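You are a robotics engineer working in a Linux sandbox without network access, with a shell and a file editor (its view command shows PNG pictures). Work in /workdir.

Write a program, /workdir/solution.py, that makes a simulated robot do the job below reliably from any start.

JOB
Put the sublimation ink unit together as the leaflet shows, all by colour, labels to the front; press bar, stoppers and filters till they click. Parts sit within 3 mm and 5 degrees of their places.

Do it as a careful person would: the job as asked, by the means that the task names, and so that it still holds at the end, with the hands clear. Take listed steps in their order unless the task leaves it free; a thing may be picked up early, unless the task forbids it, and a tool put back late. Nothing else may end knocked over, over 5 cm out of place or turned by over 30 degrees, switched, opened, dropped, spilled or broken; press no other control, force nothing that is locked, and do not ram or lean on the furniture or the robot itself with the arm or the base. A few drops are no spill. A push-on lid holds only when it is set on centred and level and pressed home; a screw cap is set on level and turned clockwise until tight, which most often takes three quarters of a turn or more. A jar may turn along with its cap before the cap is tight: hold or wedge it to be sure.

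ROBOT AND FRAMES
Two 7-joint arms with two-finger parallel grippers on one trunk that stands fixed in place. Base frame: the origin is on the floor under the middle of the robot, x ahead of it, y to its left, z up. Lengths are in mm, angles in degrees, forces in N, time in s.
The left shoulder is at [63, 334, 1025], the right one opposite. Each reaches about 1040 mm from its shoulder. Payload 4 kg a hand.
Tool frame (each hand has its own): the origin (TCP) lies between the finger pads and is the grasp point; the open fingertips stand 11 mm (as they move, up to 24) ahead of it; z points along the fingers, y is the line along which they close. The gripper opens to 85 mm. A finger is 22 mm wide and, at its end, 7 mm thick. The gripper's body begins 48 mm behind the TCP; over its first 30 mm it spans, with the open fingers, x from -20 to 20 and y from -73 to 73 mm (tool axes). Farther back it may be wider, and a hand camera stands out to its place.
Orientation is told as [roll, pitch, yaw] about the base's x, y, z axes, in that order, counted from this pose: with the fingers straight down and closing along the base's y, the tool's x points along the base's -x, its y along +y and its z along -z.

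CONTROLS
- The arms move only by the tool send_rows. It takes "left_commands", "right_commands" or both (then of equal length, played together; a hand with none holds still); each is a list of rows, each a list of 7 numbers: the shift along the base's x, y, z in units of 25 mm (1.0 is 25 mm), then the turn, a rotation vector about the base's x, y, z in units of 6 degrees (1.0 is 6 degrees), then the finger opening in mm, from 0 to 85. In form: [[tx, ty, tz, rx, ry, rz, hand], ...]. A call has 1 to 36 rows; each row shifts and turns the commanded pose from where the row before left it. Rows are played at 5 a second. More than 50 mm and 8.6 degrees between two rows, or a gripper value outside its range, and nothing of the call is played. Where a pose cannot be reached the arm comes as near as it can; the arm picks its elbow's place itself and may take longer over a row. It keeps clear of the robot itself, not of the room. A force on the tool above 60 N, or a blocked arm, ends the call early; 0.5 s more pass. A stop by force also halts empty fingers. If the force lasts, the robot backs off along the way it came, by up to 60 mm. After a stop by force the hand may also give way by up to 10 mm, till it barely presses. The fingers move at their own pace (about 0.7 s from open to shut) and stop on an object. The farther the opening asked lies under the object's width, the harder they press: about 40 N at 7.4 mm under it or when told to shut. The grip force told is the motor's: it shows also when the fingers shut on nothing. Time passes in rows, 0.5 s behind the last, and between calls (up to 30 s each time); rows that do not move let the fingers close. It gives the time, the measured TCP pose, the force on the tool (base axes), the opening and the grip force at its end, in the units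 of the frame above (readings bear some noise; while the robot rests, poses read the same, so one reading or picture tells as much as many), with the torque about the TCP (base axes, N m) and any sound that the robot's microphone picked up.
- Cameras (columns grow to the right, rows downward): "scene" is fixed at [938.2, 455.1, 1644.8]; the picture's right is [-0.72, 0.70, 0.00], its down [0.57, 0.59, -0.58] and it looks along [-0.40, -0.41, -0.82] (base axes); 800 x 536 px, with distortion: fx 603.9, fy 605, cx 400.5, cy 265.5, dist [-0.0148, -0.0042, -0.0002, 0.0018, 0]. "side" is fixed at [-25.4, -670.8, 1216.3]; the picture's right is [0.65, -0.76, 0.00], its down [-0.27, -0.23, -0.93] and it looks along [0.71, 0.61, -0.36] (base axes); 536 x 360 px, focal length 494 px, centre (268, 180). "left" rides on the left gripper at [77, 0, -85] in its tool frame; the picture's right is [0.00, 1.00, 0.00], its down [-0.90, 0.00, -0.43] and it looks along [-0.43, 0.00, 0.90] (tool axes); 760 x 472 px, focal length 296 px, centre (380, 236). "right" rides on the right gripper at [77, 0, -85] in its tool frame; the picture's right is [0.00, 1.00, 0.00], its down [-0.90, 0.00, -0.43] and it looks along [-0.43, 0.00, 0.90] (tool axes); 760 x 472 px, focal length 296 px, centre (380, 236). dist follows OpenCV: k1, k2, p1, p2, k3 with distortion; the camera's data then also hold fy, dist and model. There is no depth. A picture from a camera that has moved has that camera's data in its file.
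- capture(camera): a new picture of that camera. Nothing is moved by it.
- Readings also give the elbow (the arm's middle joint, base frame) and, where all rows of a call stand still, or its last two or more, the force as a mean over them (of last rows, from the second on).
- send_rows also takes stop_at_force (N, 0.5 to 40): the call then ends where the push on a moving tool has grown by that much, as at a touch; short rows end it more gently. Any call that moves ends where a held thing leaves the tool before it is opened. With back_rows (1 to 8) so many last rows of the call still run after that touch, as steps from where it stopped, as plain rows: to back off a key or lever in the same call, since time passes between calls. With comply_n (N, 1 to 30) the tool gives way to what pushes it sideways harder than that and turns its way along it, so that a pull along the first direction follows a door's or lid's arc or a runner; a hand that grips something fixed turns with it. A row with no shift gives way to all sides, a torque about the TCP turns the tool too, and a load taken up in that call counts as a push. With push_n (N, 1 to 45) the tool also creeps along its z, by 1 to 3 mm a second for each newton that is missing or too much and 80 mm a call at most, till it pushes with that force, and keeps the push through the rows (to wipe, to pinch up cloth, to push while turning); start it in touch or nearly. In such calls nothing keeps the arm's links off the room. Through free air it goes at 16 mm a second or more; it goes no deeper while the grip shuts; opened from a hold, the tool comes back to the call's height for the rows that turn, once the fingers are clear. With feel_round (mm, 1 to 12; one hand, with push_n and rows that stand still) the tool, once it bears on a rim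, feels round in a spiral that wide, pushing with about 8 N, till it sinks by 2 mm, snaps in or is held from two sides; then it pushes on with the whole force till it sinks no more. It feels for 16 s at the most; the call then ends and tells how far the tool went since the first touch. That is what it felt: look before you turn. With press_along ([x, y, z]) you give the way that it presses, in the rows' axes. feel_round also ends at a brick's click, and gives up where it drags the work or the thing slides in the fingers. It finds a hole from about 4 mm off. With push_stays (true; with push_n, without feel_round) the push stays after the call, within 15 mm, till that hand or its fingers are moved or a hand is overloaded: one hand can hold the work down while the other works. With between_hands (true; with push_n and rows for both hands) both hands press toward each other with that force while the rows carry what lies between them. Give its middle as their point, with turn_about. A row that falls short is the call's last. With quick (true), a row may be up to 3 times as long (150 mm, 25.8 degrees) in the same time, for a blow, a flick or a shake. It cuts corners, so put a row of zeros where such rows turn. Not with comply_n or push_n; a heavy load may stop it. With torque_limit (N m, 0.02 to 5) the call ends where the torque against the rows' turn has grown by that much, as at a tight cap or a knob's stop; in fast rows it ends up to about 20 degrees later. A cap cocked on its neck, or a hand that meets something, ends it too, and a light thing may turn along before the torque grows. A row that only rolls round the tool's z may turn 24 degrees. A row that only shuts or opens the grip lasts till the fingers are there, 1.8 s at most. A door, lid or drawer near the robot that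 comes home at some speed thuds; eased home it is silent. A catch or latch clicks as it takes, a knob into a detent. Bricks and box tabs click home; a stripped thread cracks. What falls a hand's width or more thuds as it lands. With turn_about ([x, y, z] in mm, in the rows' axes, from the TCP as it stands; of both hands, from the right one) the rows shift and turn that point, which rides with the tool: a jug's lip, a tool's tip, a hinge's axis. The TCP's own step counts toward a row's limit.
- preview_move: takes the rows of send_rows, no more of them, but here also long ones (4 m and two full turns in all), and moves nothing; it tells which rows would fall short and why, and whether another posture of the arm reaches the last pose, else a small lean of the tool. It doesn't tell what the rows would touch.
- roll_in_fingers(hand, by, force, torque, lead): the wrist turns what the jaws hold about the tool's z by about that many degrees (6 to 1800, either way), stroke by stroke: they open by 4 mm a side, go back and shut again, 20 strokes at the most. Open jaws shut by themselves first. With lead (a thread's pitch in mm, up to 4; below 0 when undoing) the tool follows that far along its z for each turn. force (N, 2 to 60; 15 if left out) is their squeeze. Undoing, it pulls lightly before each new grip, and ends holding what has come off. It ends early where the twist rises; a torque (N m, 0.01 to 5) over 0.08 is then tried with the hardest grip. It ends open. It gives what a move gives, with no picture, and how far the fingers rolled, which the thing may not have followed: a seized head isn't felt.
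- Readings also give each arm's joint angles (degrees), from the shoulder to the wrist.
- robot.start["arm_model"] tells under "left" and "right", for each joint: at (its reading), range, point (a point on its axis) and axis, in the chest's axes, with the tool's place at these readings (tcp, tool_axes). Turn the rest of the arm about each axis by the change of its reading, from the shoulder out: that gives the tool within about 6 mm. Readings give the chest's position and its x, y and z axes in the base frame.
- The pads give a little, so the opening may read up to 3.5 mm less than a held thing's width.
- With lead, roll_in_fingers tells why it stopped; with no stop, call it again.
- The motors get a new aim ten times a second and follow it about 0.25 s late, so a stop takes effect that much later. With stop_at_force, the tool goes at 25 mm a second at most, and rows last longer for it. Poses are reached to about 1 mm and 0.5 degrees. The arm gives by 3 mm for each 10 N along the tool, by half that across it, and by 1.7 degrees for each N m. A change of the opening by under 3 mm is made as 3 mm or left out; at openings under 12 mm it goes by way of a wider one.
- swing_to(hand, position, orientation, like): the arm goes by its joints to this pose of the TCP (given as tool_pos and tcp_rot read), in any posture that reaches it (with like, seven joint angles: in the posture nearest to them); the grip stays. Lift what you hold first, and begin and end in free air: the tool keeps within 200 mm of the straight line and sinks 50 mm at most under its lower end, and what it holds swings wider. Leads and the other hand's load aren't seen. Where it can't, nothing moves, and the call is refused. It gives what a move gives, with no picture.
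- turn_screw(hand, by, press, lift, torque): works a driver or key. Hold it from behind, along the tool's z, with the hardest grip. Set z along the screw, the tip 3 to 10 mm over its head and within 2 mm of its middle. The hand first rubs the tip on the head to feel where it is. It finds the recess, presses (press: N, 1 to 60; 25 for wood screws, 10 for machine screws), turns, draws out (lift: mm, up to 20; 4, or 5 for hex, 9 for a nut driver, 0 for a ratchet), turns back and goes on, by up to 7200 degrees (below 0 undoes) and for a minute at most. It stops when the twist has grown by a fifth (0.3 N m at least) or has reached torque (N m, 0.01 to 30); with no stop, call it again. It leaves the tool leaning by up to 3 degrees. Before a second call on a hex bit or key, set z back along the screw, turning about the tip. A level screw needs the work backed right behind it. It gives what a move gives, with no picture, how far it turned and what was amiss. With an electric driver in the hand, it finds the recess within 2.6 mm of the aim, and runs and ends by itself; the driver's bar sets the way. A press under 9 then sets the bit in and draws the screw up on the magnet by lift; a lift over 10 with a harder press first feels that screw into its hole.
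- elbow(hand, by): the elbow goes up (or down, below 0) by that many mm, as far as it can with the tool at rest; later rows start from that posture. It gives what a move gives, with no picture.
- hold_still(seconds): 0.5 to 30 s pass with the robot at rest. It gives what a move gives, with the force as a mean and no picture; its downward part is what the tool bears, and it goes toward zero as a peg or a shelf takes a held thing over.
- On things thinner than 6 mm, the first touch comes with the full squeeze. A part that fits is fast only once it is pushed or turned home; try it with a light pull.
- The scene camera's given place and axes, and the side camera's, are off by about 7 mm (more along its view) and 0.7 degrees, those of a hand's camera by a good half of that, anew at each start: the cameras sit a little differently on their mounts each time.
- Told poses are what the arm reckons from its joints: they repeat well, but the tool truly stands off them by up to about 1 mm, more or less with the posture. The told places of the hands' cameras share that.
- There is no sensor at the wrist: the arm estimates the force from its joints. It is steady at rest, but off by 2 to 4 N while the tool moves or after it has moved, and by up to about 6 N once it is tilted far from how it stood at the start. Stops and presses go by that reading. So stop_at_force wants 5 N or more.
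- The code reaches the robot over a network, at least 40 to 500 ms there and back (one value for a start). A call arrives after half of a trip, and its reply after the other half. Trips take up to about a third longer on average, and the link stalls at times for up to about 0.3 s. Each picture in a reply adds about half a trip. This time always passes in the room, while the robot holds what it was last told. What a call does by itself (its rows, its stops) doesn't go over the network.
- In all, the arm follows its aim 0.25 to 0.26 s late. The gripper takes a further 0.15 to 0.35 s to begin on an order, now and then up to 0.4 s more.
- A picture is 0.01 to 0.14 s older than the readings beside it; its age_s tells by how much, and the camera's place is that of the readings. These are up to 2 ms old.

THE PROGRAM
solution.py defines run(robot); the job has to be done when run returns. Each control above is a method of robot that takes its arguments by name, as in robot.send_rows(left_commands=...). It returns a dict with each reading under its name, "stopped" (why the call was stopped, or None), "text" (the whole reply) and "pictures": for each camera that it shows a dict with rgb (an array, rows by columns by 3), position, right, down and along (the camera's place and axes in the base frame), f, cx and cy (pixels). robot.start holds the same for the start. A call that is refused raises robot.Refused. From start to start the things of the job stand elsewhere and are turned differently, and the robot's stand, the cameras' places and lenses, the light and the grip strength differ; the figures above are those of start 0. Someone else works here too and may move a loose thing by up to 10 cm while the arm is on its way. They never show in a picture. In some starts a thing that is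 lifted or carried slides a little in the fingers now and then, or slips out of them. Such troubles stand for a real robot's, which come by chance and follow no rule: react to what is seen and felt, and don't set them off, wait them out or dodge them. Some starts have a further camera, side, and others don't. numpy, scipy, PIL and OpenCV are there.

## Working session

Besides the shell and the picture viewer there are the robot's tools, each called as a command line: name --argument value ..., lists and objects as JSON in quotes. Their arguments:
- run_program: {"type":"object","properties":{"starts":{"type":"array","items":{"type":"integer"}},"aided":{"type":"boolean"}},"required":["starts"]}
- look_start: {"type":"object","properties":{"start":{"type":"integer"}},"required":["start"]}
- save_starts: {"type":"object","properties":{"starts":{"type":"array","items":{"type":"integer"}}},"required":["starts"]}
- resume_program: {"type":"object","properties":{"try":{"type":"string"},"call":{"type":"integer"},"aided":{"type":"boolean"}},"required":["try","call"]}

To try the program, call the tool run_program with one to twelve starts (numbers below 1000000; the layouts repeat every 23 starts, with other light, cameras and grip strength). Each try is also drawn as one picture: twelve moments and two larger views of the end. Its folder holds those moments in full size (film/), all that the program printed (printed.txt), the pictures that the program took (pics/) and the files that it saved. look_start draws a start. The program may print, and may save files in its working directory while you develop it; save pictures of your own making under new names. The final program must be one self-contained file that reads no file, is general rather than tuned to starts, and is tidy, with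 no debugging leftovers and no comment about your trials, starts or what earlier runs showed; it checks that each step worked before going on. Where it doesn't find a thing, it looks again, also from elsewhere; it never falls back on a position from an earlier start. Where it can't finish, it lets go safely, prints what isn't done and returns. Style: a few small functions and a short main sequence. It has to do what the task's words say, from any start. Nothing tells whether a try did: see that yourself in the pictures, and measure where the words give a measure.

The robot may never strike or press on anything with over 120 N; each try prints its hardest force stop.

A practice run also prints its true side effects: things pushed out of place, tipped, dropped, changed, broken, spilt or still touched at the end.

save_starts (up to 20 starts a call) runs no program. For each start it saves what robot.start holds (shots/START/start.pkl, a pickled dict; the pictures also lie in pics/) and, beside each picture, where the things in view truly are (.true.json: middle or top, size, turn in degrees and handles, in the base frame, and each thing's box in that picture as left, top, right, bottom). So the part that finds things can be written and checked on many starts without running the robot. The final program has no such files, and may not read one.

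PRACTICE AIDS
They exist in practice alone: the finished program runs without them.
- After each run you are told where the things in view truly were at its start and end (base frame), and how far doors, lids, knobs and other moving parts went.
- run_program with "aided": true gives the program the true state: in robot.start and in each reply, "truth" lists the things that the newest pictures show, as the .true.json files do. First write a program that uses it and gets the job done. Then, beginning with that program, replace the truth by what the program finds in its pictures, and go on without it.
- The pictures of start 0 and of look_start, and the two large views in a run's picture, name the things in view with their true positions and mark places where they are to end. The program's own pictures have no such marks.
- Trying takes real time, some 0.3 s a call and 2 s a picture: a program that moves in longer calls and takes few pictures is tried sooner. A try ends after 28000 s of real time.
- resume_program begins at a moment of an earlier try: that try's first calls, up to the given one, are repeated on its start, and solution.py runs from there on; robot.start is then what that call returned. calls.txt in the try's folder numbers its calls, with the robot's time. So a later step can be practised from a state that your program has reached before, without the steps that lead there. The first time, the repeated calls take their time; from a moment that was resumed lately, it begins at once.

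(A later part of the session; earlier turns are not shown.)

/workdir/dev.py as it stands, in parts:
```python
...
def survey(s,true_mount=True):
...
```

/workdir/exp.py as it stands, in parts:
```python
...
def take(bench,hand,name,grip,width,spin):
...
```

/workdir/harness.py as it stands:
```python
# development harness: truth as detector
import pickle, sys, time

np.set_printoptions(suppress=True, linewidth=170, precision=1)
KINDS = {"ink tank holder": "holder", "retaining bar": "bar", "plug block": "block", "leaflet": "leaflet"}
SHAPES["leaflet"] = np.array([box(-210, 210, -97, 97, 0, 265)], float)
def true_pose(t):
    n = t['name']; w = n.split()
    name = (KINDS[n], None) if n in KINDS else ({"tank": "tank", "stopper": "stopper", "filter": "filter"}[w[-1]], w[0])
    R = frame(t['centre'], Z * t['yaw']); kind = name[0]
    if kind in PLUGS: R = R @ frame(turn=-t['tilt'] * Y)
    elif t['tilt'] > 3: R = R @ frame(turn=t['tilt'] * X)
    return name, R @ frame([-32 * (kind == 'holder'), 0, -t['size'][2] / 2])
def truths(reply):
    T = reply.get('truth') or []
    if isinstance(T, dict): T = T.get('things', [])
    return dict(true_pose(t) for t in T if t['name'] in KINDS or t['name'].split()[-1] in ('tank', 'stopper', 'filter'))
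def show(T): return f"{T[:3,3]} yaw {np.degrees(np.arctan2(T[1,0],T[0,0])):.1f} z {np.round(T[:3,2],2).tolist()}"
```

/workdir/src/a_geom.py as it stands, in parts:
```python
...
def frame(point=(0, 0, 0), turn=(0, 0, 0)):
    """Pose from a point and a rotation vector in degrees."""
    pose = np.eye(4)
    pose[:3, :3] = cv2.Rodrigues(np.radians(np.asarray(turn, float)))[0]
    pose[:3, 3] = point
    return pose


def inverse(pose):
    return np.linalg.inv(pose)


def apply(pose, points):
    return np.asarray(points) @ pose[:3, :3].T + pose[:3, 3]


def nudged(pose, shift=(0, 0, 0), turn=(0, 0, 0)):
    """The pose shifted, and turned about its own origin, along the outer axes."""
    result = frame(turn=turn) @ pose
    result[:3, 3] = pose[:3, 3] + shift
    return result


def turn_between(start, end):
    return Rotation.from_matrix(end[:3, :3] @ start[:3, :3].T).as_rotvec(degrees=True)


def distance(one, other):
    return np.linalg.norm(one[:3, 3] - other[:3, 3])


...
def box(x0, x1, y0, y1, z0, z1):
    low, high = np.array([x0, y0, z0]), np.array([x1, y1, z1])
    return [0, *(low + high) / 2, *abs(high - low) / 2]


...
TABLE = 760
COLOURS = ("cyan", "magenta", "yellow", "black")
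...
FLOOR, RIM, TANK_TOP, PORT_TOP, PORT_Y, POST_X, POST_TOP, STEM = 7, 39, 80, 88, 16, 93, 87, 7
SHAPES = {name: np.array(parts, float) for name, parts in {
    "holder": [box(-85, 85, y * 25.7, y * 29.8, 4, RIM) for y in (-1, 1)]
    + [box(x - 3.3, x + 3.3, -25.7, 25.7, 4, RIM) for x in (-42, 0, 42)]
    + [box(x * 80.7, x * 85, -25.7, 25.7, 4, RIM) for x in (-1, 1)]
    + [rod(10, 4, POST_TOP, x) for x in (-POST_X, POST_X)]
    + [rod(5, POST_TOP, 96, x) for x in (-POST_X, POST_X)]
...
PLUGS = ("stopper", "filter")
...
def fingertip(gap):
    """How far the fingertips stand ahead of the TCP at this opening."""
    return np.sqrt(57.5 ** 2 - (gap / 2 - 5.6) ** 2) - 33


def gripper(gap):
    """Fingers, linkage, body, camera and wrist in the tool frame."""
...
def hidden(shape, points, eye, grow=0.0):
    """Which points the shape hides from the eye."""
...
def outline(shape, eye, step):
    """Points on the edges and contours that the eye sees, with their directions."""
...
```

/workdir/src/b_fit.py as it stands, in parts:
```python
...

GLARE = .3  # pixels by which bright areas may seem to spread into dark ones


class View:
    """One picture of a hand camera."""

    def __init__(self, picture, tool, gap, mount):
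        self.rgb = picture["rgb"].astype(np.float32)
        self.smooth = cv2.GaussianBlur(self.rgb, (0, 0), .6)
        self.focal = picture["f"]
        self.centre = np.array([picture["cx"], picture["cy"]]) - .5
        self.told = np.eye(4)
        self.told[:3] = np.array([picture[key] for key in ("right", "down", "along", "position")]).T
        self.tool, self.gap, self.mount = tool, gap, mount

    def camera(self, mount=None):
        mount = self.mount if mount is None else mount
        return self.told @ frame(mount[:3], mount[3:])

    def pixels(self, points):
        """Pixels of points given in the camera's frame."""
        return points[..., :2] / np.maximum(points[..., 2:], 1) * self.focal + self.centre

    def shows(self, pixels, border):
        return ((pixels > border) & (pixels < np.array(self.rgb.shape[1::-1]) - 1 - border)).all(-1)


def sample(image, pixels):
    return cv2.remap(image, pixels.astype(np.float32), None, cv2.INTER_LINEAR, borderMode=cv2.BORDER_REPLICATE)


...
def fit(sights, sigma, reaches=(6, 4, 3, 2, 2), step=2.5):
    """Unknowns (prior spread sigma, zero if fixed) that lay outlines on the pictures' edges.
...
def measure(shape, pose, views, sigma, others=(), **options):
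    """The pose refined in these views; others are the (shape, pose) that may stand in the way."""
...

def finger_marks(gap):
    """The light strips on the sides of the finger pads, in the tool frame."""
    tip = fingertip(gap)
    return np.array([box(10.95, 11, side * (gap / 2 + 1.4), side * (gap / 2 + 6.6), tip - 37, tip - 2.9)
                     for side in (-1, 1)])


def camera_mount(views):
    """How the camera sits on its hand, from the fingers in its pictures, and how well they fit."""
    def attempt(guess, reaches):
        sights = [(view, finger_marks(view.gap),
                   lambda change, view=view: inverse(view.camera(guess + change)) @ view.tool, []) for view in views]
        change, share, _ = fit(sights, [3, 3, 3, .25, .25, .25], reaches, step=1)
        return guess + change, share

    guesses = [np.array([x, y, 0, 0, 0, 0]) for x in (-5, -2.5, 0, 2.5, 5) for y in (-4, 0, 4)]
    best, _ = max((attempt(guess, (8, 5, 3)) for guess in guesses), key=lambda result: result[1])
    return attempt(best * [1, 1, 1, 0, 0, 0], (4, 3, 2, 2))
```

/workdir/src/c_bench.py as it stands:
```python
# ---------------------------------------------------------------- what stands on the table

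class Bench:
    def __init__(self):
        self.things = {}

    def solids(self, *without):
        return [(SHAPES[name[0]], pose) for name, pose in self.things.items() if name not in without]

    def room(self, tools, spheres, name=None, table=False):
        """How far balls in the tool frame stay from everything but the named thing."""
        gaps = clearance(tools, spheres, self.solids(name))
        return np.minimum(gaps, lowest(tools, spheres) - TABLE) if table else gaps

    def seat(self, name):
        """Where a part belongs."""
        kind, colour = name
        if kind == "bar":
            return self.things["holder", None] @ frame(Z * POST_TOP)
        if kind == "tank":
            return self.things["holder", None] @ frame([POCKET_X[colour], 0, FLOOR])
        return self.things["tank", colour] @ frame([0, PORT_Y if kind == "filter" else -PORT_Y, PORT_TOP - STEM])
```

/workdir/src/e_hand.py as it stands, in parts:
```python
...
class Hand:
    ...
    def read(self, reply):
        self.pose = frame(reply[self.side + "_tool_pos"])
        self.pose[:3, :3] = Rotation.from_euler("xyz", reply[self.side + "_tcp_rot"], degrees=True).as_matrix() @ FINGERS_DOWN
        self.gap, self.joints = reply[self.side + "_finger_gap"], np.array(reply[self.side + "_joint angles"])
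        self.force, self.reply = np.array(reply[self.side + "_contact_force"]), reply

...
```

View /workdir/v/a.png

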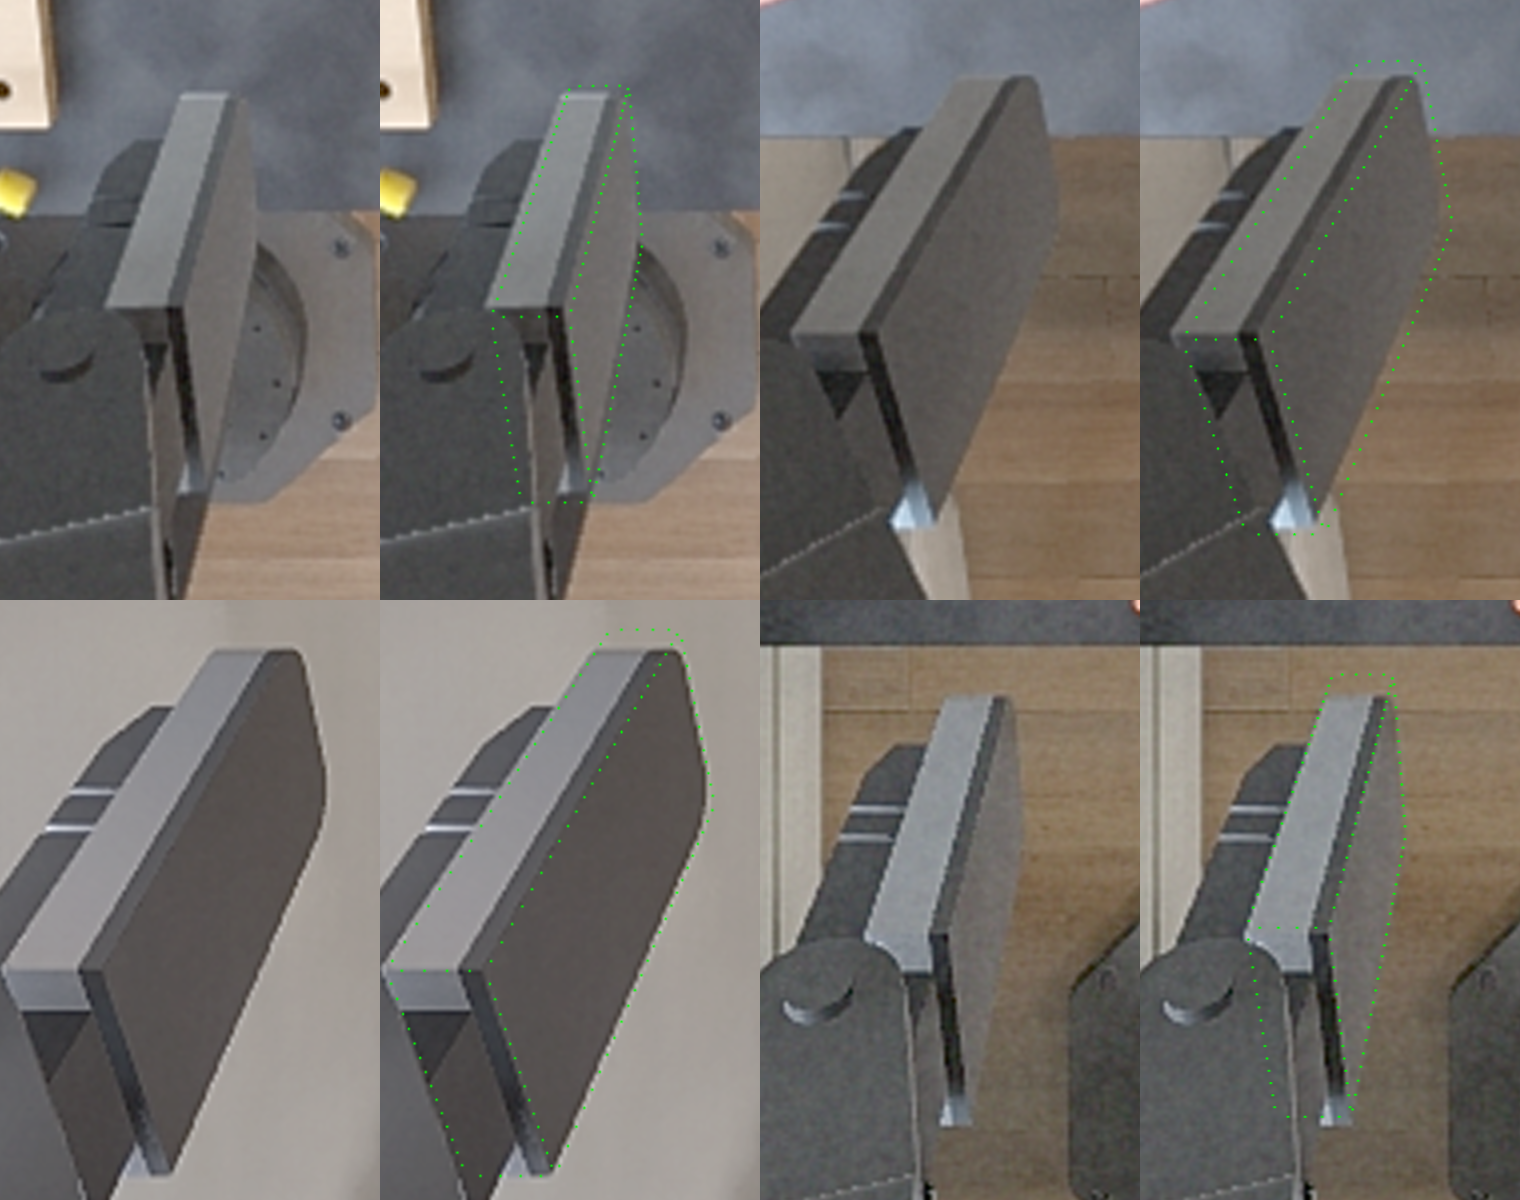

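```bash
cd /workdir && python - <<'E'
s=open('src/b_fit.py').read()
s=s[:s.index("def finger_marks")]+'''def finger_marks(gap):
    """The rubber of the finger pads and the light strip beside it, in the tool frame."""
    tip, half = fingertip(gap), gap / 2
    return np.array([part for side in (-1, 1) for part in (
        box(-11, 11, side * half, side * (half + 1.3), tip - 37.5, tip),
        box(10.95, 11, side * (half + 1.45), side * (half + 6.6), tip - 37.5, tip - 2.9))])


def grain(image, faint):
    """Clear edges as unit complex numbers at twice the angle of their normals; nil where it is plain."""
    slope = cv2.Sobel(image, cv2.CV_32F, 1, 0) + 1j * cv2.Sobel(image, cv2.CV_32F, 0, 1)
    return (slope ** 2).sum(2) / ((abs(slope) ** 2).sum(2) + faint ** 2)


def camera_mount(views):
    """How the camera sits on its hand, from the fingers in its pictures."""
    shifts, score = np.mgrid[-8:8.1, -8:8.1, -14:14.1].reshape(3, -1).T, 0
    for view in views:
        pose = inverse(view.told) @ view.tool
        points, tangents = outline(finger_marks(view.gap), inverse(pose)[:3, 3], 2.5)
        along = (view.pixels(apply(pose, points + tangents)) - view.pixels(apply(pose, points))) @ [1, 1j]
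        edges = grain(np.log(view.smooth + 12), .6)
        edges = sample(cv2.GaussianBlur(np.dstack([edges.real, edges.imag]), (0, 0), .8),
                       view.pixels(apply(pose, points) - shifts[:, None]))
        score -= (edges @ [1, 1j] @ (along.conj() / along)).real
    guess = np.r_[shifts[score.argmax()], 0, 0, 0]
    sights = [(view, finger_marks(view.gap),
               lambda change, view=view: inverse(view.camera(guess + change)) @ view.tool, []) for view in views]
    return guess + fit(sights, [2, 2, 2, .1, .1, .1], (2, 2, 2), step=1)[0]


'''
open('src/b_fit.py','w').write(s)
E
cat > t9.py <<'E'
from dev import *
D=[]
for s in range(23,41):
    V,T=survey(s)
    for side in ('left','right'):
        W=[v for v in V if v.side==side][:4 if s<29 else 5]; m=W[0].mount; t=time.time()
        def at(m,p): # apparent position error of a tool-frame point
            P=W[0].tool; return apply(inverse(P)@W[0].camera(m)@inverse(W[0].told)@P,p)-p
        p=np.array([0,0,10.]); m2=camera_mount(W); D.append(at(m2,p)-at(m,p))
        print(s,side[0],m2[:3],'d',D[-1],end='  ' if side=='left' else '\n')
print(np.mean(D,0),np.std(D,0),time.time()-t)
E
python t9.py
```

```text
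23 l [1.8 2.4 5. ] d [-0.5  0.4  0.8]  23 r [-1.2 -1.1  7. ] d [-0.9 -0.6  0.3]
24 l [ 1.7 -0.   0.2] d [-0.9  0.6  0.2]  24 r [1.2 1.7 0.7] d [-1.3  0.3  1. ]
25 l [ 0.1 -0.5 -4.6] d [-0.8  0.4  0.3]  25 r [ 0.  -0.4  9.8] d [-1.4  0.7  0.6]
26 l [ 0.4  2.8 -3. ] d [ 0.2 -0.6  0.3]  26 r [ 4.   1.1 -6.6] d [ 0.5  0.1 -0.5]
27 l [ 4.6  0.4 -2. ] d [-0.4 -0.3  0.2]  27 r [-2.1  3.5  1.7] d [-1.5 -1.   0.4]
28 l [-0.1  2.1 -9.1] d [-0.9  0.1  0.4]  28 r [-1.1  3.4  4.1] d [-0.6  0.1  1. ]
29 l [-2.2 -4.5 10.5] d [-1.1 -0.1  0.7]  29 r [0.3 4.6 8.7] d [-1.2  0.2 -0.2]
30 l [-4.9  4.  -1.1] d [-0.6 -0.1  0.5]  30 r [-0.5 -0.3 -7.7] d [-1.   0.4  0.6]
31 l [4.3 0.1 8.4] d [-0.9  0.5  0.5]  31 r [-0.1  1.8  5. ] d [-0.5 -0.6 -1.1]
32 l [-0.3 -2.2 -1.2] d [-0.2  0.5 -1.3]  32 r [-3.2  0.9 10.6] d [-2.1 -0.4  1.5]
33 l [-0.3 -1.7 -3.1] d [-2.4 -0.6  0.4]  33 r [2.1 4.6 2.4] d [ 0.2  0.5 -1.1]
34 l [-1.1  0.7 -1.3] d [-1.  -0.   0.2]  34 r [ 2.6 -3.9 -5.3] d [-0.9 -0.9 -0.4]
35 l [-0.5 -2.1  2.9] d [-1.  -0.3  0.6]  35 r [-0.8  5.2 -3.1] d [-0.3 -1.9 -0.9]
36 l [ 1.1 -2.9 -3.9] d [-0.9  0.3  0.4]  36 r [-1.9  2.   3.1] d [-1.1 -0.4  0.5]
37 l [-0.5  4.   1.4] d [-0.6 -0.3  0.6]  37 r [-0.  -1.8 -1.7] d [-1.  -0.3  0.5]
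38 l [ 3.6 -0.3 -5.4] d [-1.4 -0.5  0.3]  38 r [-1.1  5.3  8.5] d [-6.3 -1.1 -0.8]
39 l [-0.6 -1.6 -3. ] d [-1.1 -0.1  0.6]  39 r [-3.6 -4.2 -4.5] d [-2.2 -0.5  1.9]
40 l [-1.2  1.5 -2.7] d [-1.9 -0.1  0.7]  40 r [2.2 2.8 2. ] d [-0.6 -0.2  0.2]
[-1.1 -0.2  0.3] [1.1 0.5 0.7] 0.8056998252868652
```

```bash
cd /workdir && cat > u4.py <<'E'
from dev import *
import collections
S=collections.defaultdict(list); rng=np.random.default_rng(0)
for s in range(23,41):
    V,T=survey(s); sol=lambda n:[(SHAPES[m[0]],T[m]) for m in T if m!=n]
    for n,P in T.items():
        if n[0] in PLUGS or n[0]=='bar':
            T[n]=P=measure(SHAPES[n[0]],P,V,(1,1,0,0,0,1),reaches=(2,))[0] if 0 else P
        pr={'tank':[('ring',[0,-21.2,88]),('ring',[5.2,-16,88]),('top',[10,0,80])],'stopper':[('',[0,0,13])],'filter':[('nip',[0,0,27]),('disc',[5,0,16])],'block':[('',[0,0,12]),('',[42,0,12])],'bar':[('',[50,0,4]),('',[-50,0,4])],'holder':[('rim',[0,0,39]),('rim',[-42,0,39])]}.get(n[0],[])
        for v in V:
            for tag,p in pr:
                w=apply(P,[p]); eye=v.camera()[:3,3]; px=v.pixels(apply(inverse(v.camera()),w))
                if not v.shows(px,4)[0] or any(hidden(sh,apply(inverse(q),w),apply(inverse(q),eye),2)[0] for sh,q in sol(n)+[(gripper(v.gap),v.tool)] if not(sh is SHAPES['block'])): continue
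                S[n[0]+' '+tag+' '+(n[1] if n[1] and tag not in('top','disc') else '')].append(sample(v.smooth,px[None])[0,0])
    for v in V:
        w=np.c_[rng.uniform(560,740,60),rng.uniform(-80,380,60),np.full(60,760)]; eye=v.camera()[:3,3]; px=v.pixels(apply(inverse(v.camera()),w)); k=v.shows(px,4)
        for sh,q in sol(None)+[(gripper(v.gap),v.tool)]: k&=~hidden(sh,apply(inverse(q),w),apply(inverse(q),eye),12)
        if k.any(): S['table']+=list(sample(v.smooth,px[k][None])[0])
np.set_printoptions(precision=2)
for k in sorted(S):
    a=np.array(S[k]); c=(a@np.exp(2j*np.pi*np.arange(3)/3))/(a.max(1)+20); h0=np.angle(c.mean()); q=[2,15,50,85,98]
    print('%-22s'%k,len(a),'hue',np.round(np.degrees(np.percentile(np.angle(c*np.exp(-1j*h0)),q)+h0)),'sat',np.percentile(abs(c),q),'max',np.round(np.percentile(a.max(1),q)))
E
python u4.py
```

```text
bar                    461 hue [-16.   2.  14.  19.  24.] sat [0.14 0.29 0.52 0.62 0.66] max [127. 167. 218. 252. 255.]
block                  409 hue [22. 27. 31. 34. 56.] sat [0.11 0.21 0.27 0.31 0.38] max [146. 169. 207. 238. 255.]
filter disc            814 hue [-190. -162. -137.    5.   54.] sat [0.   0.02 0.07 0.16 0.68] max [ 43. 166. 224. 255. 255.]
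filter nip black       203 hue [-154. -141. -119.   -6.   24.] sat [0.01 0.04 0.09 0.16 0.26] max [ 23.  34.  58. 136. 252.]
filter nip cyan        210 hue [-176. -164. -158. -153. -116.] sat [0.04 0.29 0.49 0.59 0.68] max [ 83. 134. 189. 238. 254.]
filter nip magenta     204 hue [-73. -42. -36. -27. -17.] sat [0.03 0.33 0.46 0.56 0.61] max [ 84. 112. 169. 224. 246.]
filter nip yellow      206 hue [32. 44. 51. 55. 60.] sat [0.03 0.33 0.53 0.68 0.78] max [ 93. 146. 199. 242. 253.]
holder rim             492 hue [-180. -146. -131.  -90.   15.] sat [0.01 0.04 0.08 0.13 0.17] max [112. 149. 195. 251. 255.]
stopper  black         206 hue [-142. -139. -123.  -47.   15.] sat [0.03 0.05 0.1  0.17 0.23] max [ 21.  36.  57. 113. 162.]
stopper  cyan          198 hue [-173. -165. -160. -156. -151.] sat [0.29 0.48 0.62 0.7  0.75] max [108. 168. 226. 252. 255.]
stopper  magenta       194 hue [-58. -44. -36. -29. -22.] sat [0.29 0.42 0.53 0.59 0.63] max [110. 150. 198. 244. 254.]
stopper  yellow        207 hue [44. 48. 52. 58. 61.] sat [0.1  0.45 0.64 0.72 0.77] max [139. 172. 218. 253. 255.]
table                  3680 hue [-144. -136. -112.   -9.   29.] sat [0.02 0.04 0.08 0.14 0.2 ] max [14. 23. 41. 64. 99.]
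tank ring black        226 hue [-284. -139. -114.   22.   52.] sat [0.01 0.03 0.07 0.14 0.24] max [ 17.  26.  42.  83. 184.]
tank ring cyan         312 hue [-172. -162. -155. -151. -141.] sat [0.06 0.23 0.46 0.59 0.69] max [ 85. 120. 184. 226. 248.]
tank ring magenta      237 hue [-51. -37. -28. -21. -16.] sat [0.2  0.37 0.47 0.54 0.58] max [ 73.  94. 131. 173. 204.]
tank ring yellow       318 hue [39. 44. 48. 53. 59.] sat [0.06 0.36 0.52 0.63 0.71] max [ 95. 127. 170. 212. 245.]
tank top               576 hue [-217. -153. -129.    3.   33.] sat [0.   0.02 0.06 0.11 0.17] max [ 91. 126. 186. 252. 255.]
```

```bash
cd /workdir && git init -q 2>/dev/null; mv src/c_bench.py src/d_bench.py; mv src/d_plan.py src/d_grip.py; cat > src/c_find.py <<'E'
# ---------------------------------------------------------------- finding things

HUES = {"cyan": -158, "magenta": -34, "yellow": 51, "orange": 12, "wood": 31}
CELL = 2
GRID = np.mgrid[400:900:CELL, -400:620:CELL].transpose(1, 2, 0)


def spots(xs, ys, zs):
    return np.array(list(itertools.product(xs, ys, zs)), float)


def ring(radius, y, z):
    return np.array([[radius, y, z], [-radius, y, z], [0, y + radius, z], [0, y - radius, z]])


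# Places on each kind of thing that show its paint from any side; None stands for its ink colour.
SPOTS = {
    "holder": {"cyan": spots([114], [-12], [40]), "magenta": spots([127], [-12], [40]),
               "yellow": spots([140], [-12], [40]), "white": spots([-83, 0, 83], [-28, 28], [RIM])},
    "block": {"wood": spots([-74, -42, 0, 42, 74], [-30, 0, 30], [12])},
    "tank": {None: ring(5, -PORT_Y, PORT_TOP), "white": np.r_[spots([-11, 11], [-2, 20], [80]), ring(4, PORT_Y, PORT_TOP)]},
    "bar": {"orange": np.r_[spots([-85, -45, 45, 85], [0], [4]), spots([-4, 4], [0], [18, 30])]},
    "stopper": {None: ring(3, 0, 14)},
    "filter": {"white": np.r_[ring(6, 0, 17), spots([0], [0], [8])], None: spots([0], [0], [26, 28])},
}

# How each kind may rest: the turn from upright, and the height of its origin over the table.
RESTS = {
    "holder": [(Z * 0, 0)], "block": [(Z * 0, 0)], "bar": [(Z * 0, 0), (X * 99, 8.8)],
    "tank": [(Z * 0, 0)],
    "stopper": [(Y * 90, 7), (Z * 0, 12 - STEM)],
    "filter": [(Y * 90, 8.5), (Y * 62, 2.1), (Z * 0, 12 - STEM)],
}


def likeness(rgb, paint):
    """How well these colours pass for a paint, from 0 to 1."""
    bright = rgb.max(-1)
    tint = rgb @ np.exp(2j * np.pi * np.arange(3) / 3).astype(np.complex64) / (bright + 20)
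    vivid = np.clip(abs(tint) * 5 - .7, 0, 1)
    if paint in HUES:
        return vivid * np.exp(-(((np.angle(tint, deg=True) - HUES[paint] + 180) % 360 - 180) / 20) ** 2)
    light = np.clip(bright / 70 - .7, 0, 1)
    return (1 - vivid) * (light if paint == "white" else 1 - light)


def unhidden(view, solids):
    """A mask of the picture that leaves out the fingers and these solids."""
    mask = np.ones(view.rgb.shape[:2], np.float32)
    for shape, pose in [(gripper(view.gap), view.tool), *solids]:
        for part in shape:
            corners = apply(inverse(view.camera()) @ pose, part[1:4] + (part[4:] + 1) * spots(*[(-1, 1)] * 3))
            if corners[:, 2].min() > 5:
                cv2.fillConvexPoly(mask, cv2.convexHull(view.pixels(corners).round().astype(np.int32)), 0)
    return mask


def glimpses(views, masks, points):
    """For each view: the colours that it shows at a grid of points, and the weight they deserve."""
    for view, mask in zip(views, masks):
        seen = apply(inverse(view.camera()), points)
        pixels = view.pixels(seen)
        yield sample(view.smooth, pixels), sample(mask, pixels) * view.shows(pixels, 2) * 1e5 / (seen ** 2).sum(-1)


def agreed(sights, feature):
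    """The weighted mean of a feature of the glimpses."""
    return sum(feature(rgb) * weight for rgb, weight in sights) / (sum(weight for _, weight in sights) + .05)


def painted(name, pose, views, masks):
    """How well the colours at this pose suit the named thing, from 0 to 1."""
    marks = [agreed(list(glimpses(views, masks, apply(pose, points)[None])),
                    lambda rgb: likeness(rgb, paint or name[1])).mean() for paint, points in SPOTS[name[0]].items()]
    return np.prod(marks) ** (1 / len(marks))


def guesses(name, views, masks, level):
    """Poses on the table at which the views agree on the thing's colours and outline, best first."""
    @functools.cache
    def layer(height, paint):
        sights = list(glimpses(views, masks, np.dstack([GRID, np.full(GRID.shape[:2], height)]).astype(np.float32)))
        return agreed(sights, lambda rgb: likeness(rgb, paint) if paint else grain(np.log(rgb + 12), .8)).ravel()

    def gathered(points, paint, cells):
        shifts = np.round(points[:, :2] / CELL).astype(int) @ [GRID.shape[1], 1]
        return np.array([layer(round(z / 4) * 4, paint).take(cells + shift, mode="wrap") for shift, z in zip(shifts, points[:, 2])])

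    shape, found = SHAPES[name[0]], []
    size = np.linalg.norm(shape[:, 1:4] + shape[:, 4:], axis=1).max()
    for turn, height in RESTS[name[0]]:
        rest = frame(Z * (TABLE + level + height), turn)
        points, tangents = outline(shape, apply(inverse(rest), rest[:3, 3] + Z * 1000), 1.5 + size / 20)
        for yaw in np.arange(0, 360 if turn.any() or name[0] not in PLUGS else 1, min(15, 300 / size)):
            pose, cells, paints = frame(turn=Z * yaw) @ rest, np.arange(GRID.size // 2), 1
            for paint, places in SPOTS[name[0]].items():
                paints = paints * gathered(apply(pose, places), paint or name[1], cells).mean(0) ** (1 / len(SPOTS[name[0]]))
                keep = paints > max(.15, .6 * paints.max(initial=0))
                cells, paints = cells[keep], paints[keep]
            along = tangents @ pose[:2, :3].T @ [1j, 1]
            scores = -(along.conj() ** 2 @ gathered(apply(pose, points), None, cells)).real / sum(abs(along) ** 2) * paints
            found += [(scores[i], nudged(pose, [*GRID.reshape(-1, 2)[cells[i]], 0])) for i in np.argsort(-scores)[:3]]
    return sorted(found, key=lambda guess: -guess[0])


def find(name, views, others, level=0):
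    """The most likely pose of a thing in these views, and how sure that is."""
    masks = [unhidden(view, [(shape, pose) for shape, pose in others if shape is not SHAPES["block"]]) for view in views]
    tried, best = [], (None, 0)
    for _, guess in guesses(name, views, masks, level):
        if len(tried) < 4 and all(distance(guess, pose) > 8 or np.linalg.norm(turn_between(guess, pose)) > 25 for pose in tried):
            tried.append(guess)
            pose, share, _ = measure(SHAPES[name[0]], guess, views, (3, 3, 0, 0, 0, 8), others, reaches=(4, 3, 2, 2))
            print('   ',name,show(guess),'%.2f share %.2f paint %.2f'%(_,share,painted(name, pose, views, masks))) if DEBUG else 0
            best = max(best, (pose, share * painted(name, pose, views, masks)), key=lambda result: result[1])
    return best


E
cat > u5.py <<'E'
from dev import *
import dev
dev.DEBUG=len(sys.argv)>3
NAMES=[('holder',None),('block',None),('bar',None)]+[(k,c) for k in ('tank',*PLUGS) for c in COLOURS]
def err(n,p,t):
    c=Z*SHAPES[n[0]][:,3].mean(); d=np.linalg.norm(apply(p,c)-apply(t,c))
    if n[0] in PLUGS: a=np.degrees(np.arccos(np.clip(p[:3,2]@t[:3,2],-1,1)))
    else: a=min(np.linalg.norm(turn_between(q,t)) for q in ([p] if n[0] in('tank','holder') else [p,p@frame(turn=Z*180)]))
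    return d,a
if __name__=='__main__':
  for s in eval(sys.argv[1]):
    V,T=survey(s,False); t0=time.time()
    for side in('left','right'):
        W=[v for v in V if v.side==side]; m=camera_mount(W[:5])
        for v in W: v.mount=m
    high=[v for v in V if abs(v.told[2,3]-1190)<5 and v.told[2,2]<-.95]; low=[v for v in V if v.told[2,3]<1010]
    W=high if sys.argv[2]=='h' else high+low; found={}; out=[]
    for n in NAMES:
        p,c=find(n,W,[(SHAPES[m[0]],q) for m,q in found.items()])
        if p is None: out.append(f'{n} NONE'); continue
        found[n]=p; d,a=err(n,p,T[n]); out.append(f"{(n[1] or ' ')[0]}{n[0][:2]} {c:.2f}"+(f' ERR {d:.1f} {a:.0f}' if d>3 or a>8 else ''))
    print(s,'%.0fs'%(time.time()-t0),'|'.join(out),flush=True)
E
python u5.py 23,24,25 h
```

```text
23 88s  ho 0.63| bl 0.31| ba 0.52|cta 0.56|mta 0.57|yta 0.65|bta 0.40|cst 0.58|mst 0.44|yst 0.72|bst 0.28 ERR 164.2 137|cfi 0.53|mfi 0.57|yfi 0.65|bfi 0.51
24 88s  ho 0.53| bl 0.12 ERR 136.0 1| ba 0.56|cta 0.59|mta 0.61|yta 0.65|bta 0.39|cst 0.46|mst 0.26 ERR 385.5 0|yst 0.28 ERR 519.9 13|bst 0.25 ERR 92.6 90|cfi 0.24 ERR 374.1 138|mfi 0.45|yfi 0.49|bfi 0.30
25 80s  ho 0.58| bl 0.33| ba 0.45|cta 0.54|mta 0.54|yta 0.55|bta 0.51|cst 0.45 ERR 8.3 178|mst 0.54|yst 0.49|bst 0.32 ERR 387.8 90|cfi 0.28|mfi 0.52|yfi 0.48|bfi 0.45
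```

```bash
cd /workdir && python -m cProfile -s tottime u5.py 24, h d 2>&1 | cut -c1-150 | grep -v "'tank'" | head -75
```

```text
    ('holder', None) [690.  70. 760.] yaw -89.8 z [0.0, 0.0, 1.0] 31.41 share 0.71 paint 0.75
    ('holder', None) [700.  70. 760.] yaw -96.8 z [0.0, 0.0, 1.0] 10.64 share 0.30 paint 0.65
    ('holder', None) [680.  70. 760.] yaw -81.0 z [0.0, 0.0, 1.0] 9.12 share 0.26 paint 0.63
    ('holder', None) [708.  68. 760.] yaw -100.3 z [0.0, 0.0, 1.0] 7.85 share 0.25 paint 0.60
    ('block', None) [466. -98. 760.] yaw 91.5 z [0.0, 0.0, 1.0] 11.05 share 0.43 paint 0.28
    ('block', None) [466. -98. 760.] yaw -88.9 z [0.0, 0.0, 1.0] 11.04 share 0.43 paint 0.28
    ('block', None) [552.  88. 760.] yaw -61.8 z [0.0, 0.0, 1.0] 9.30 share 0.26 paint 0.15
    ('block', None) [552.  88. 760.] yaw 118.6 z [0.0, 0.0, 1.0] 9.33 share 0.26 paint 0.15
    ('bar', None) [576. 108. 760.] yaw 118.5 z [0.0, 0.0, 1.0] 31.34 share 0.79 paint 0.70
    ('bar', None) [576. 108. 760.] yaw -60.8 z [0.0, 0.0, 1.0] 31.35 share 0.80 paint 0.70
    ('bar', None) [582. 100. 760.] yaw -66.7 z [0.0, 0.0, 1.0] 20.03 share 0.54 paint 0.68
    ('bar', None) [578. 100. 760.] yaw 124.4 z [0.0, 0.0, 1.0] 8.39 share 0.25 paint 0.56
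    ('stopper', 'cyan') [ 708. -160.  767.] yaw 67.8 z [0.38, 0.93, 0.0] 14.11 share 0.41 paint 0.79
    ('stopper', 'cyan') [ 718. -138.  767.] yaw -116.1 z [-0.44, -0.9, 0.0] 13.85 share 0.41 paint 0.79
    ('stopper', 'cyan') [ 700. -144.  767.] yaw -21.2 z [0.93, -0.36, 0.0] 18.39 share 0.48 paint 0.79
    ('stopper', 'cyan') [ 724. -156.  767.] yaw 149.1 z [-0.86, 0.51, 0.0] 24.75 share 0.60 paint 0.76
    ('stopper', 'magenta') [566. -18. 767.] yaw -7.6 z [0.99, -0.13, 0.0] 12.43 share 0.36 paint 0.55
    ('stopper', 'magenta') [888. 210. 765.] yaw 0.0 z [0.0, 0.0, 1.0] 4.58 share 0.29 paint 0.89
    ('stopper', 'magenta') [818. 224. 767.] yaw 13.6 z [0.97, 0.23, 0.0] 12.80 share 0.38 paint 0.66
    ('stopper', 'magenta') [888. 198. 765.] yaw 0.0 z [0.0, 0.0, 1.0] 6.43 share 0.27 paint 0.58
    ('stopper', 'yellow') [888. 222. 767.] yaw 176.2 z [-1.0, 0.07, 0.0] 5.04 share 0.29 paint 0.95
    ('stopper', 'yellow') [876. 206. 767.] yaw 94.9 z [-0.08, 1.0, 0.0] 4.48 share 0.27 paint 0.95
    ('stopper', 'yellow') [866. 214. 767.] yaw 40.7 z [0.76, 0.65, 0.0] 3.37 share 0.21 paint 0.95
    ('stopper', 'yellow') [872. 210. 767.] yaw 67.8 z [0.38, 0.93, 0.0] 3.11 share 0.20 paint 0.95
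    ('stopper', 'black') [570. 194. 767.] yaw 13.6 z [0.97, 0.23, 0.0] 3.10 share 0.16 paint 0.87
    ('stopper', 'black') [684. -98. 767.] yaw -75.4 z [0.25, -0.97, 0.0] 3.75 share 0.21 paint 0.91
    ('stopper', 'black') [730. -76. 765.] yaw 0.0 z [0.0, 0.0, 1.0] 11.17 share 0.40 paint 0.63
    ('stopper', 'black') [624. 204. 767.] yaw -156.7 z [-0.92, -0.4, 0.0] 2.15 share 0.14 paint 0.96
    ('filter', 'cyan') [852.   70.  762.1] yaw 9.9 z [0.87, 0.15, 0.47] 9.24 share 0.30 paint 0.78
    ('filter', 'cyan') [854.  100.  762.1] yaw 9.9 z [0.87, 0.15, 0.47] 8.76 share 0.28 paint 0.78
    ('filter', 'cyan') [854.   96.  768.5] yaw 19.9 z [0.94, 0.34, 0.0] 6.86 share 0.23 paint 0.70
    ('filter', 'cyan') [852.   66.  768.5] yaw 19.9 z [0.94, 0.34, 0.0] 7.32 share 0.26 paint 0.74
    ('filter', 'magenta') [746.  -70.  768.5] yaw -62.2 z [0.47, -0.88, 0.0] 23.72 share 0.55 paint 0.82
    ('filter', 'magenta') [558.  -18.  762.1] yaw -2.7 z [0.88, -0.04, 0.47] 9.23 share 0.33 paint 0.64
    ('filter', 'magenta') [560.  -28.  762.1] yaw 19.9 z [0.83, 0.3, 0.47] 9.05 share 0.33 paint 0.62
    ('filter', 'magenta') [554.  -18.  768.5] yaw 0.0 z [1.0, 0.0, 0.0] 7.98 share 0.25 paint 0.68
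    ('filter', 'yellow') [528.  -30.  768.5] yaw 109.2 z [-0.33, 0.94, 0.0] 25.77 share 0.68 paint 0.73
    ('filter', 'yellow') [ 522.  -150.   762.1] yaw -62.2 z [0.41, -0.78, 0.47] 9.60 share 0.27 paint 0.57
    ('filter', 'yellow') [ 526.  -148.   768.5] yaw -72.2 z [0.31, -0.95, 0.0] 11.63 share 0.32 paint 0.45
    ('filter', 'yellow') [518.  -28.  762.1] yaw 79.4 z [0.16, 0.87, 0.47] 18.61 share 0.49 paint 0.68
    ('filter', 'black') [ 624. -104.  765.] yaw 0.0 z [0.0, 0.0, 1.0] 17.35 share 0.51 paint 0.58
    ('filter', 'black') [618.  -62.  768.5] yaw 0.0 z [1.0, 0.0, 0.0] 8.46 share 0.19 paint 0.84
    ('filter', 'black') [838.  222.  768.5] yaw -171.4 z [-0.99, -0.15, 0.0] 8.30 share 0.28 paint 0.84
    ('filter', 'black') [ 582.  -142.   768.5] yaw -82.1 z [0.14, -0.99, 0.0] 8.30 share 0.25 paint 0.76
24 86s  ho 0.53| bl 0.12 ERR 136.0 1| ba 0.56|cta 0.59|mta 0.61|yta 0.65|bta 0.39|cst 0.46|mst 0.26 ERR 385.5 0|yst 0.28 ERR 519.9 13|bst 0.25 ERR 92.
         6095102 function calls (6047325 primitive calls) in 86.576 seconds

   Ordered by: internal time

   ncalls  tottime  percall  cumtime  percall filename:lineno(function)
   148801   22.481    0.000   22.481    0.000 {method 'reduce' of 'numpy.ufunc' objects}
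    19867    6.369    0.000    6.369    0.000 <string>:193(pixels)
    39897    6.026    0.000    6.038    0.000 <string>:32(apply)
    11417    5.982    0.001    5.982    0.001 {remap}
   176499    4.775    0.000    4.775    0.000 {method 'take' of 'numpy.ndarray' objects}
    17348    3.896    0.000    7.454    0.000 <string>:127(hidden)
      826    3.053    0.004   10.119    0.012 <string>:284(grain)
     2192    2.459    0.001    6.567    0.003 <string>:342(likeness)
   189521    2.450    0.000    2.450    0.000 {built-in method numpy.array}
       15    2.194    0.146   63.356    4.224 <string>:384(guesses)
     4164    2.168    0.001   58.029    0.014 <string>:391(gathered)
     3384    2.071    0.001   29.529    0.009 <string>:364(glimpses)
     4958    2.007    0.000    5.250    0.001 <string>:197(shows)
     1988    1.819    0.001    8.686    0.004 <string>:141(outline)
    88201    1.566    0.000    1.566    0.000 {method 'astype' of 'numpy.ndarray' objects}
    13456    0.922    0.000   19.439    0.001 {built-in method builtins.sum}
     1652    0.819    0.000    0.819    0.000 {Sobel}
       62    0.803    0.013   19.025    0.307 <string>:223(fit)
    22795    0.784    0.000    0.784    0.000 {built-in method builtins.abs}
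        2    0.716    0.358    2.520    1.260 <string>:290(camera_mount)
     1344    0.670    0.000   16.882    0.013 <string>:389(<lambda>)
    28744    0.652    0.000    1.244    0.000 _linalg.py:557(inv)
    24470    0.629    0.000    0.629    0.000 {Rodrigues}
     1797    0.594    0.000    1.830    0.001 <string>:205(edges_near)
65808/32904    0.522    0.000    0.786    0.000 numeric.py:1219(roll)
```

```bash
cd /workdir && python - <<'E'
s=open('src/b_fit.py').read()
s=s.replace('''    slope = cv2.Sobel(image, cv2.CV_32F, 1, 0) + 1j * cv2.Sobel(image, cv2.CV_32F, 0, 1)
    return (slope ** 2).sum(2) / ((abs(slope) ** 2).sum(2) + faint ** 2)
''','''    across, down = cv2.Sobel(image, -1, 1, 0), cv2.Sobel(image, -1, 0, 1)
    xx, xy, yy = (cv2.transform(product, np.ones((1, 3))) for product in (across * across, across * down, down * down))
    return (xx - yy + 2j * xy) / (xx + yy + faint ** 2)
''')
s=s.replace("grain(np.log(view.smooth + 12), .6)","grain(view.shades, .6)")
s=s.replace('''        self.rgb = picture["rgb"].astype(np.float32)
        self.smooth = cv2.GaussianBlur(self.rgb, (0, 0), .6)
''','''        self.rgb = picture["rgb"]
        self.smooth = cv2.GaussianBlur(self.rgb.astype(np.float32), (0, 0), .6)
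        self.shades, self.paints = np.log(self.smooth + 12), {}
''')
s=s.replace('''    def shows(self, pixels, border):''','''    def paint(self, name):
        """How well each pixel passes for a paint, from 0 to 1."""
        if name not in self.paints:
            red, green, blue = cv2.split(self.smooth)
            bright = np.maximum(np.maximum(red, green), blue)
            tint = (red - (green + blue) / 2 + .866j * (green - blue)) / (bright + 20)
            if name in HUES:
                hue, spread, pale = HUES[name]
                off = (np.angle(tint, deg=True) - hue + 180) % 360 - 180
                likeness = np.clip(abs(tint) / pale - 1, 0, 1) * np.exp(-(off / spread) ** 2)
            else:
                light = np.clip(bright / 70 - .7, 0, 1)
                likeness = np.clip(1.7 - abs(tint) * 5, 0, 1) * (light if name == "white" else 1 - light)
            self.paints[name] = likeness
        return self.paints[name]

    def flattened(self, image, height):
        """An image of this view laid on the table's grid at a height."""
        plane = inverse(self.camera())[:3] @ [[0, CELL, GRID[0, 0, 0]], [CELL, 0, GRID[0, 0, 1]], [0, 0, height], [0, 0, 1]]
        plane[:2] = plane[:2] * self.focal + np.outer(self.centre, plane[2])
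        return cv2.warpPerspective(image, plane, GRID.shape[1::-1], flags=cv2.WARP_INVERSE_MAP | cv2.INTER_LINEAR)

    def shows(self, pixels, border):''')
s=s.replace('''GLARE = .3  # pixels by which bright areas may seem to spread into dark ones
''','''GLARE = .3  # pixels by which bright areas may seem to spread into dark ones
HUES = {"cyan": (-158, 22, .16), "magenta": (-34, 24, .16), "yellow": (52, 15, .18), "orange": (12, 22, .13),
        "wood": (35, 30, .07)}  # hue, its spread, and the tint that is too pale to count
CELL = 2
GRID = np.mgrid[400:900:CELL, -440:660:CELL].transpose(1, 2, 0)
''')
open('src/b_fit.py','w').write(s)
s=open('src/c_find.py').read()
s=s[:s.index('HUES =')]+s[s.index('def spots'):s.index('def likeness')]+'''def unhidden(view, solids):
    """The weight of each pixel: nil on the fingers and on these solids, else the greater the nearer the table."""
    mask = np.zeros(view.rgb.shape[:2], np.float32)
    mask[5:-5, 5:-5] = (400 / (view.told[2, 3] - TABLE)) ** 2
    for shape, pose in [(gripper(view.gap), view.tool), *solids]:
        for corners in apply(inverse(view.camera()) @ pose, shape[:, None, 1:4] + (shape[:, None, 4:] + 1) * spots(*[(-1, 1)] * 3)):
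            if corners[:, 2].min() > 5 and shape is not SHAPES["block"]:
                cv2.fillConvexPoly(mask, cv2.convexHull(view.pixels(corners).round().astype(np.int32)), 0)
    return mask


def painted(name, pose, views, masks):
    """How well the colours at this pose suit the named thing, from 0 to 1."""
    marks = []
    for paint, points in SPOTS[name[0]].items():
        pixels = [view.pixels(apply(inverse(view.camera()) @ pose, points))[None] for view in views]
        weights = np.array([sample(mask, at) for mask, at in zip(masks, pixels)])
        likeness = np.array([sample(view.paint(paint or name[1]), at) for view, at in zip(views, pixels)])
        marks.append((weights * likeness).sum() / (weights.sum() + .1))
    return np.prod(marks) ** (1 / len(marks))


def guesses(name, views, masks, level):
    """Poses on the table at which the views agree on the thing's colours and outline, best first."""
    @functools.cache
    def layer(height, paint):
        total, weights = 0, .5
        for view, mask in zip(views, masks):
            weight = view.flattened(mask, height)
            flat = view.flattened(view.paint(paint), height) if paint else grain(view.flattened(view.shades, height), .8)
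            total, weights = total + flat * weight, weights + weight
        return (total / weights).ravel()

    def gathered(points, paint, cells):
        shifts = np.round(points[:, :2] / CELL).astype(int) @ [GRID.shape[1], 1]
        return np.array([layer(round(z / 4) * 4, paint).take(cells + shift, mode="clip") for shift, z in zip(shifts, points[:, 2])])

    shape, found = SHAPES[name[0]], []
    size = np.linalg.norm(shape[:, 1:4] + shape[:, 4:], axis=1).max()
    for turn, height in RESTS[name[0]]:
        rest = frame(Z * (TABLE + level + height), turn)
        points, tangents = outline(shape, apply(inverse(rest), rest[:3, 3] + Z * 1000), 1.5 + size / 20)
        for yaw in np.arange(0, 360 if turn.any() or name[0] not in PLUGS else 1, min(15, 300 / size)):
            pose, cells, paints = frame(turn=Z * yaw) @ rest, np.arange(GRID.size // 2), 1
            for paint, places in SPOTS[name[0]].items():
                paints = paints * gathered(apply(pose, places), paint or name[1], cells).mean(0) ** (1 / len(SPOTS[name[0]]))
                cells, paints = cells[paints > .3], paints[paints > .3]
            along = tangents @ pose[:2, :3].T @ [1j, 1]
            scores = -(along.conj() ** 2 @ gathered(apply(pose, points), None, cells)).real / sum(abs(along) ** 2) * paints
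            found += [(scores[i], nudged(pose, [*GRID.reshape(-1, 2)[cells[i]], 0])) for i in np.argsort(-scores)[:3]]
    return sorted(found, key=lambda guess: -guess[0])


def find(name, views, others, level=0):
    """The most likely pose of a thing in these views, and how sure that is."""
    masks = [unhidden(view, others) for view in views]
    tried, best, ranked = [], (None, 0), guesses(name, views, masks, level)
    for score, guess in ranked:
        if len(tried) > 3 or score < .6 * ranked[0][0]:
            break
        if all(distance(guess, pose) > 8 or np.linalg.norm(turn_between(guess, pose)) > 25 for pose in tried):
            tried.append(guess)
            pose, share, _ = measure(SHAPES[name[0]], guess, views, (3, 3, 0, 0, 0, 8), others, reaches=(4, 3, 2, 2))
            print('   ',name,show(guess),'%.2f share %.2f paint %.2f'%(score,share,painted(name, pose, views, masks))) if DEBUG else 0
            best = max(best, (pose, share * painted(name, pose, views, masks)), key=lambda result: result[1])
    return best


def adjust(views, things):
    """Refine the camera's mount in one hand's views, together with the places of these (shape, pose)."""
    mount = views[0].mount

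    def placed(view, pose, index):
        return lambda change: inverse(view.camera(mount + change[:6])) @ nudged(pose, [*change[index:index + 2], 0], Z * change[index + 2])

    sights = [(view, shape, placed(view, pose, 6 + 3 * index), [(gripper(view.gap), inverse(view.camera()) @ view.tool)])
              for view in views for index, (shape, pose) in enumerate(things)]
    sights += [(view, finger_marks(view.gap), lambda change, view=view: inverse(view.camera(mount + change[:6])) @ view.tool, [])
               for view in views]
    change = fit(sights, [1, 1, 1, .4, .4, .4] + [2, 2, 1] * len(things), (4, 3, 2, 2), step=4)[0]
    for view in views:
        view.mount = mount + change[:6]


'''
open('src/c_find.py','w').write(s)
s=open('u5.py').read()
s=s.replace("W=high if sys.argv[2]=='h' else high+low; found={}; out=[]\n    for n in NAMES:\n","""W=high; found={}; out=[]
    for n in NAMES:
        if n==('stopper','cyan'):
            for side in('left','right'): adjust([v for v in V if v.side==side and not any(v is l for l in low)],[(SHAPES[m[0]],q) for m,q in found.items()])
            for v in low: v.mount=[w for w in V if w.side==v.side][0].mount
            W=high if sys.argv[2]=='h' else high+low; out.append('%.0fs'%(time.time()-t0))
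""")
open('u5.py','w').write(s)
E
(python u5.py "range(23,32)" l > v/o1.txt &  python u5.py "range(32,41)" l > v/o2.txt; wait); cat v/o1.txt v/o2.txt
```

```text
Still running in the background as job /tmp/bash_jobs.1000/1ec0c85f24a1 (pid 3037).
```

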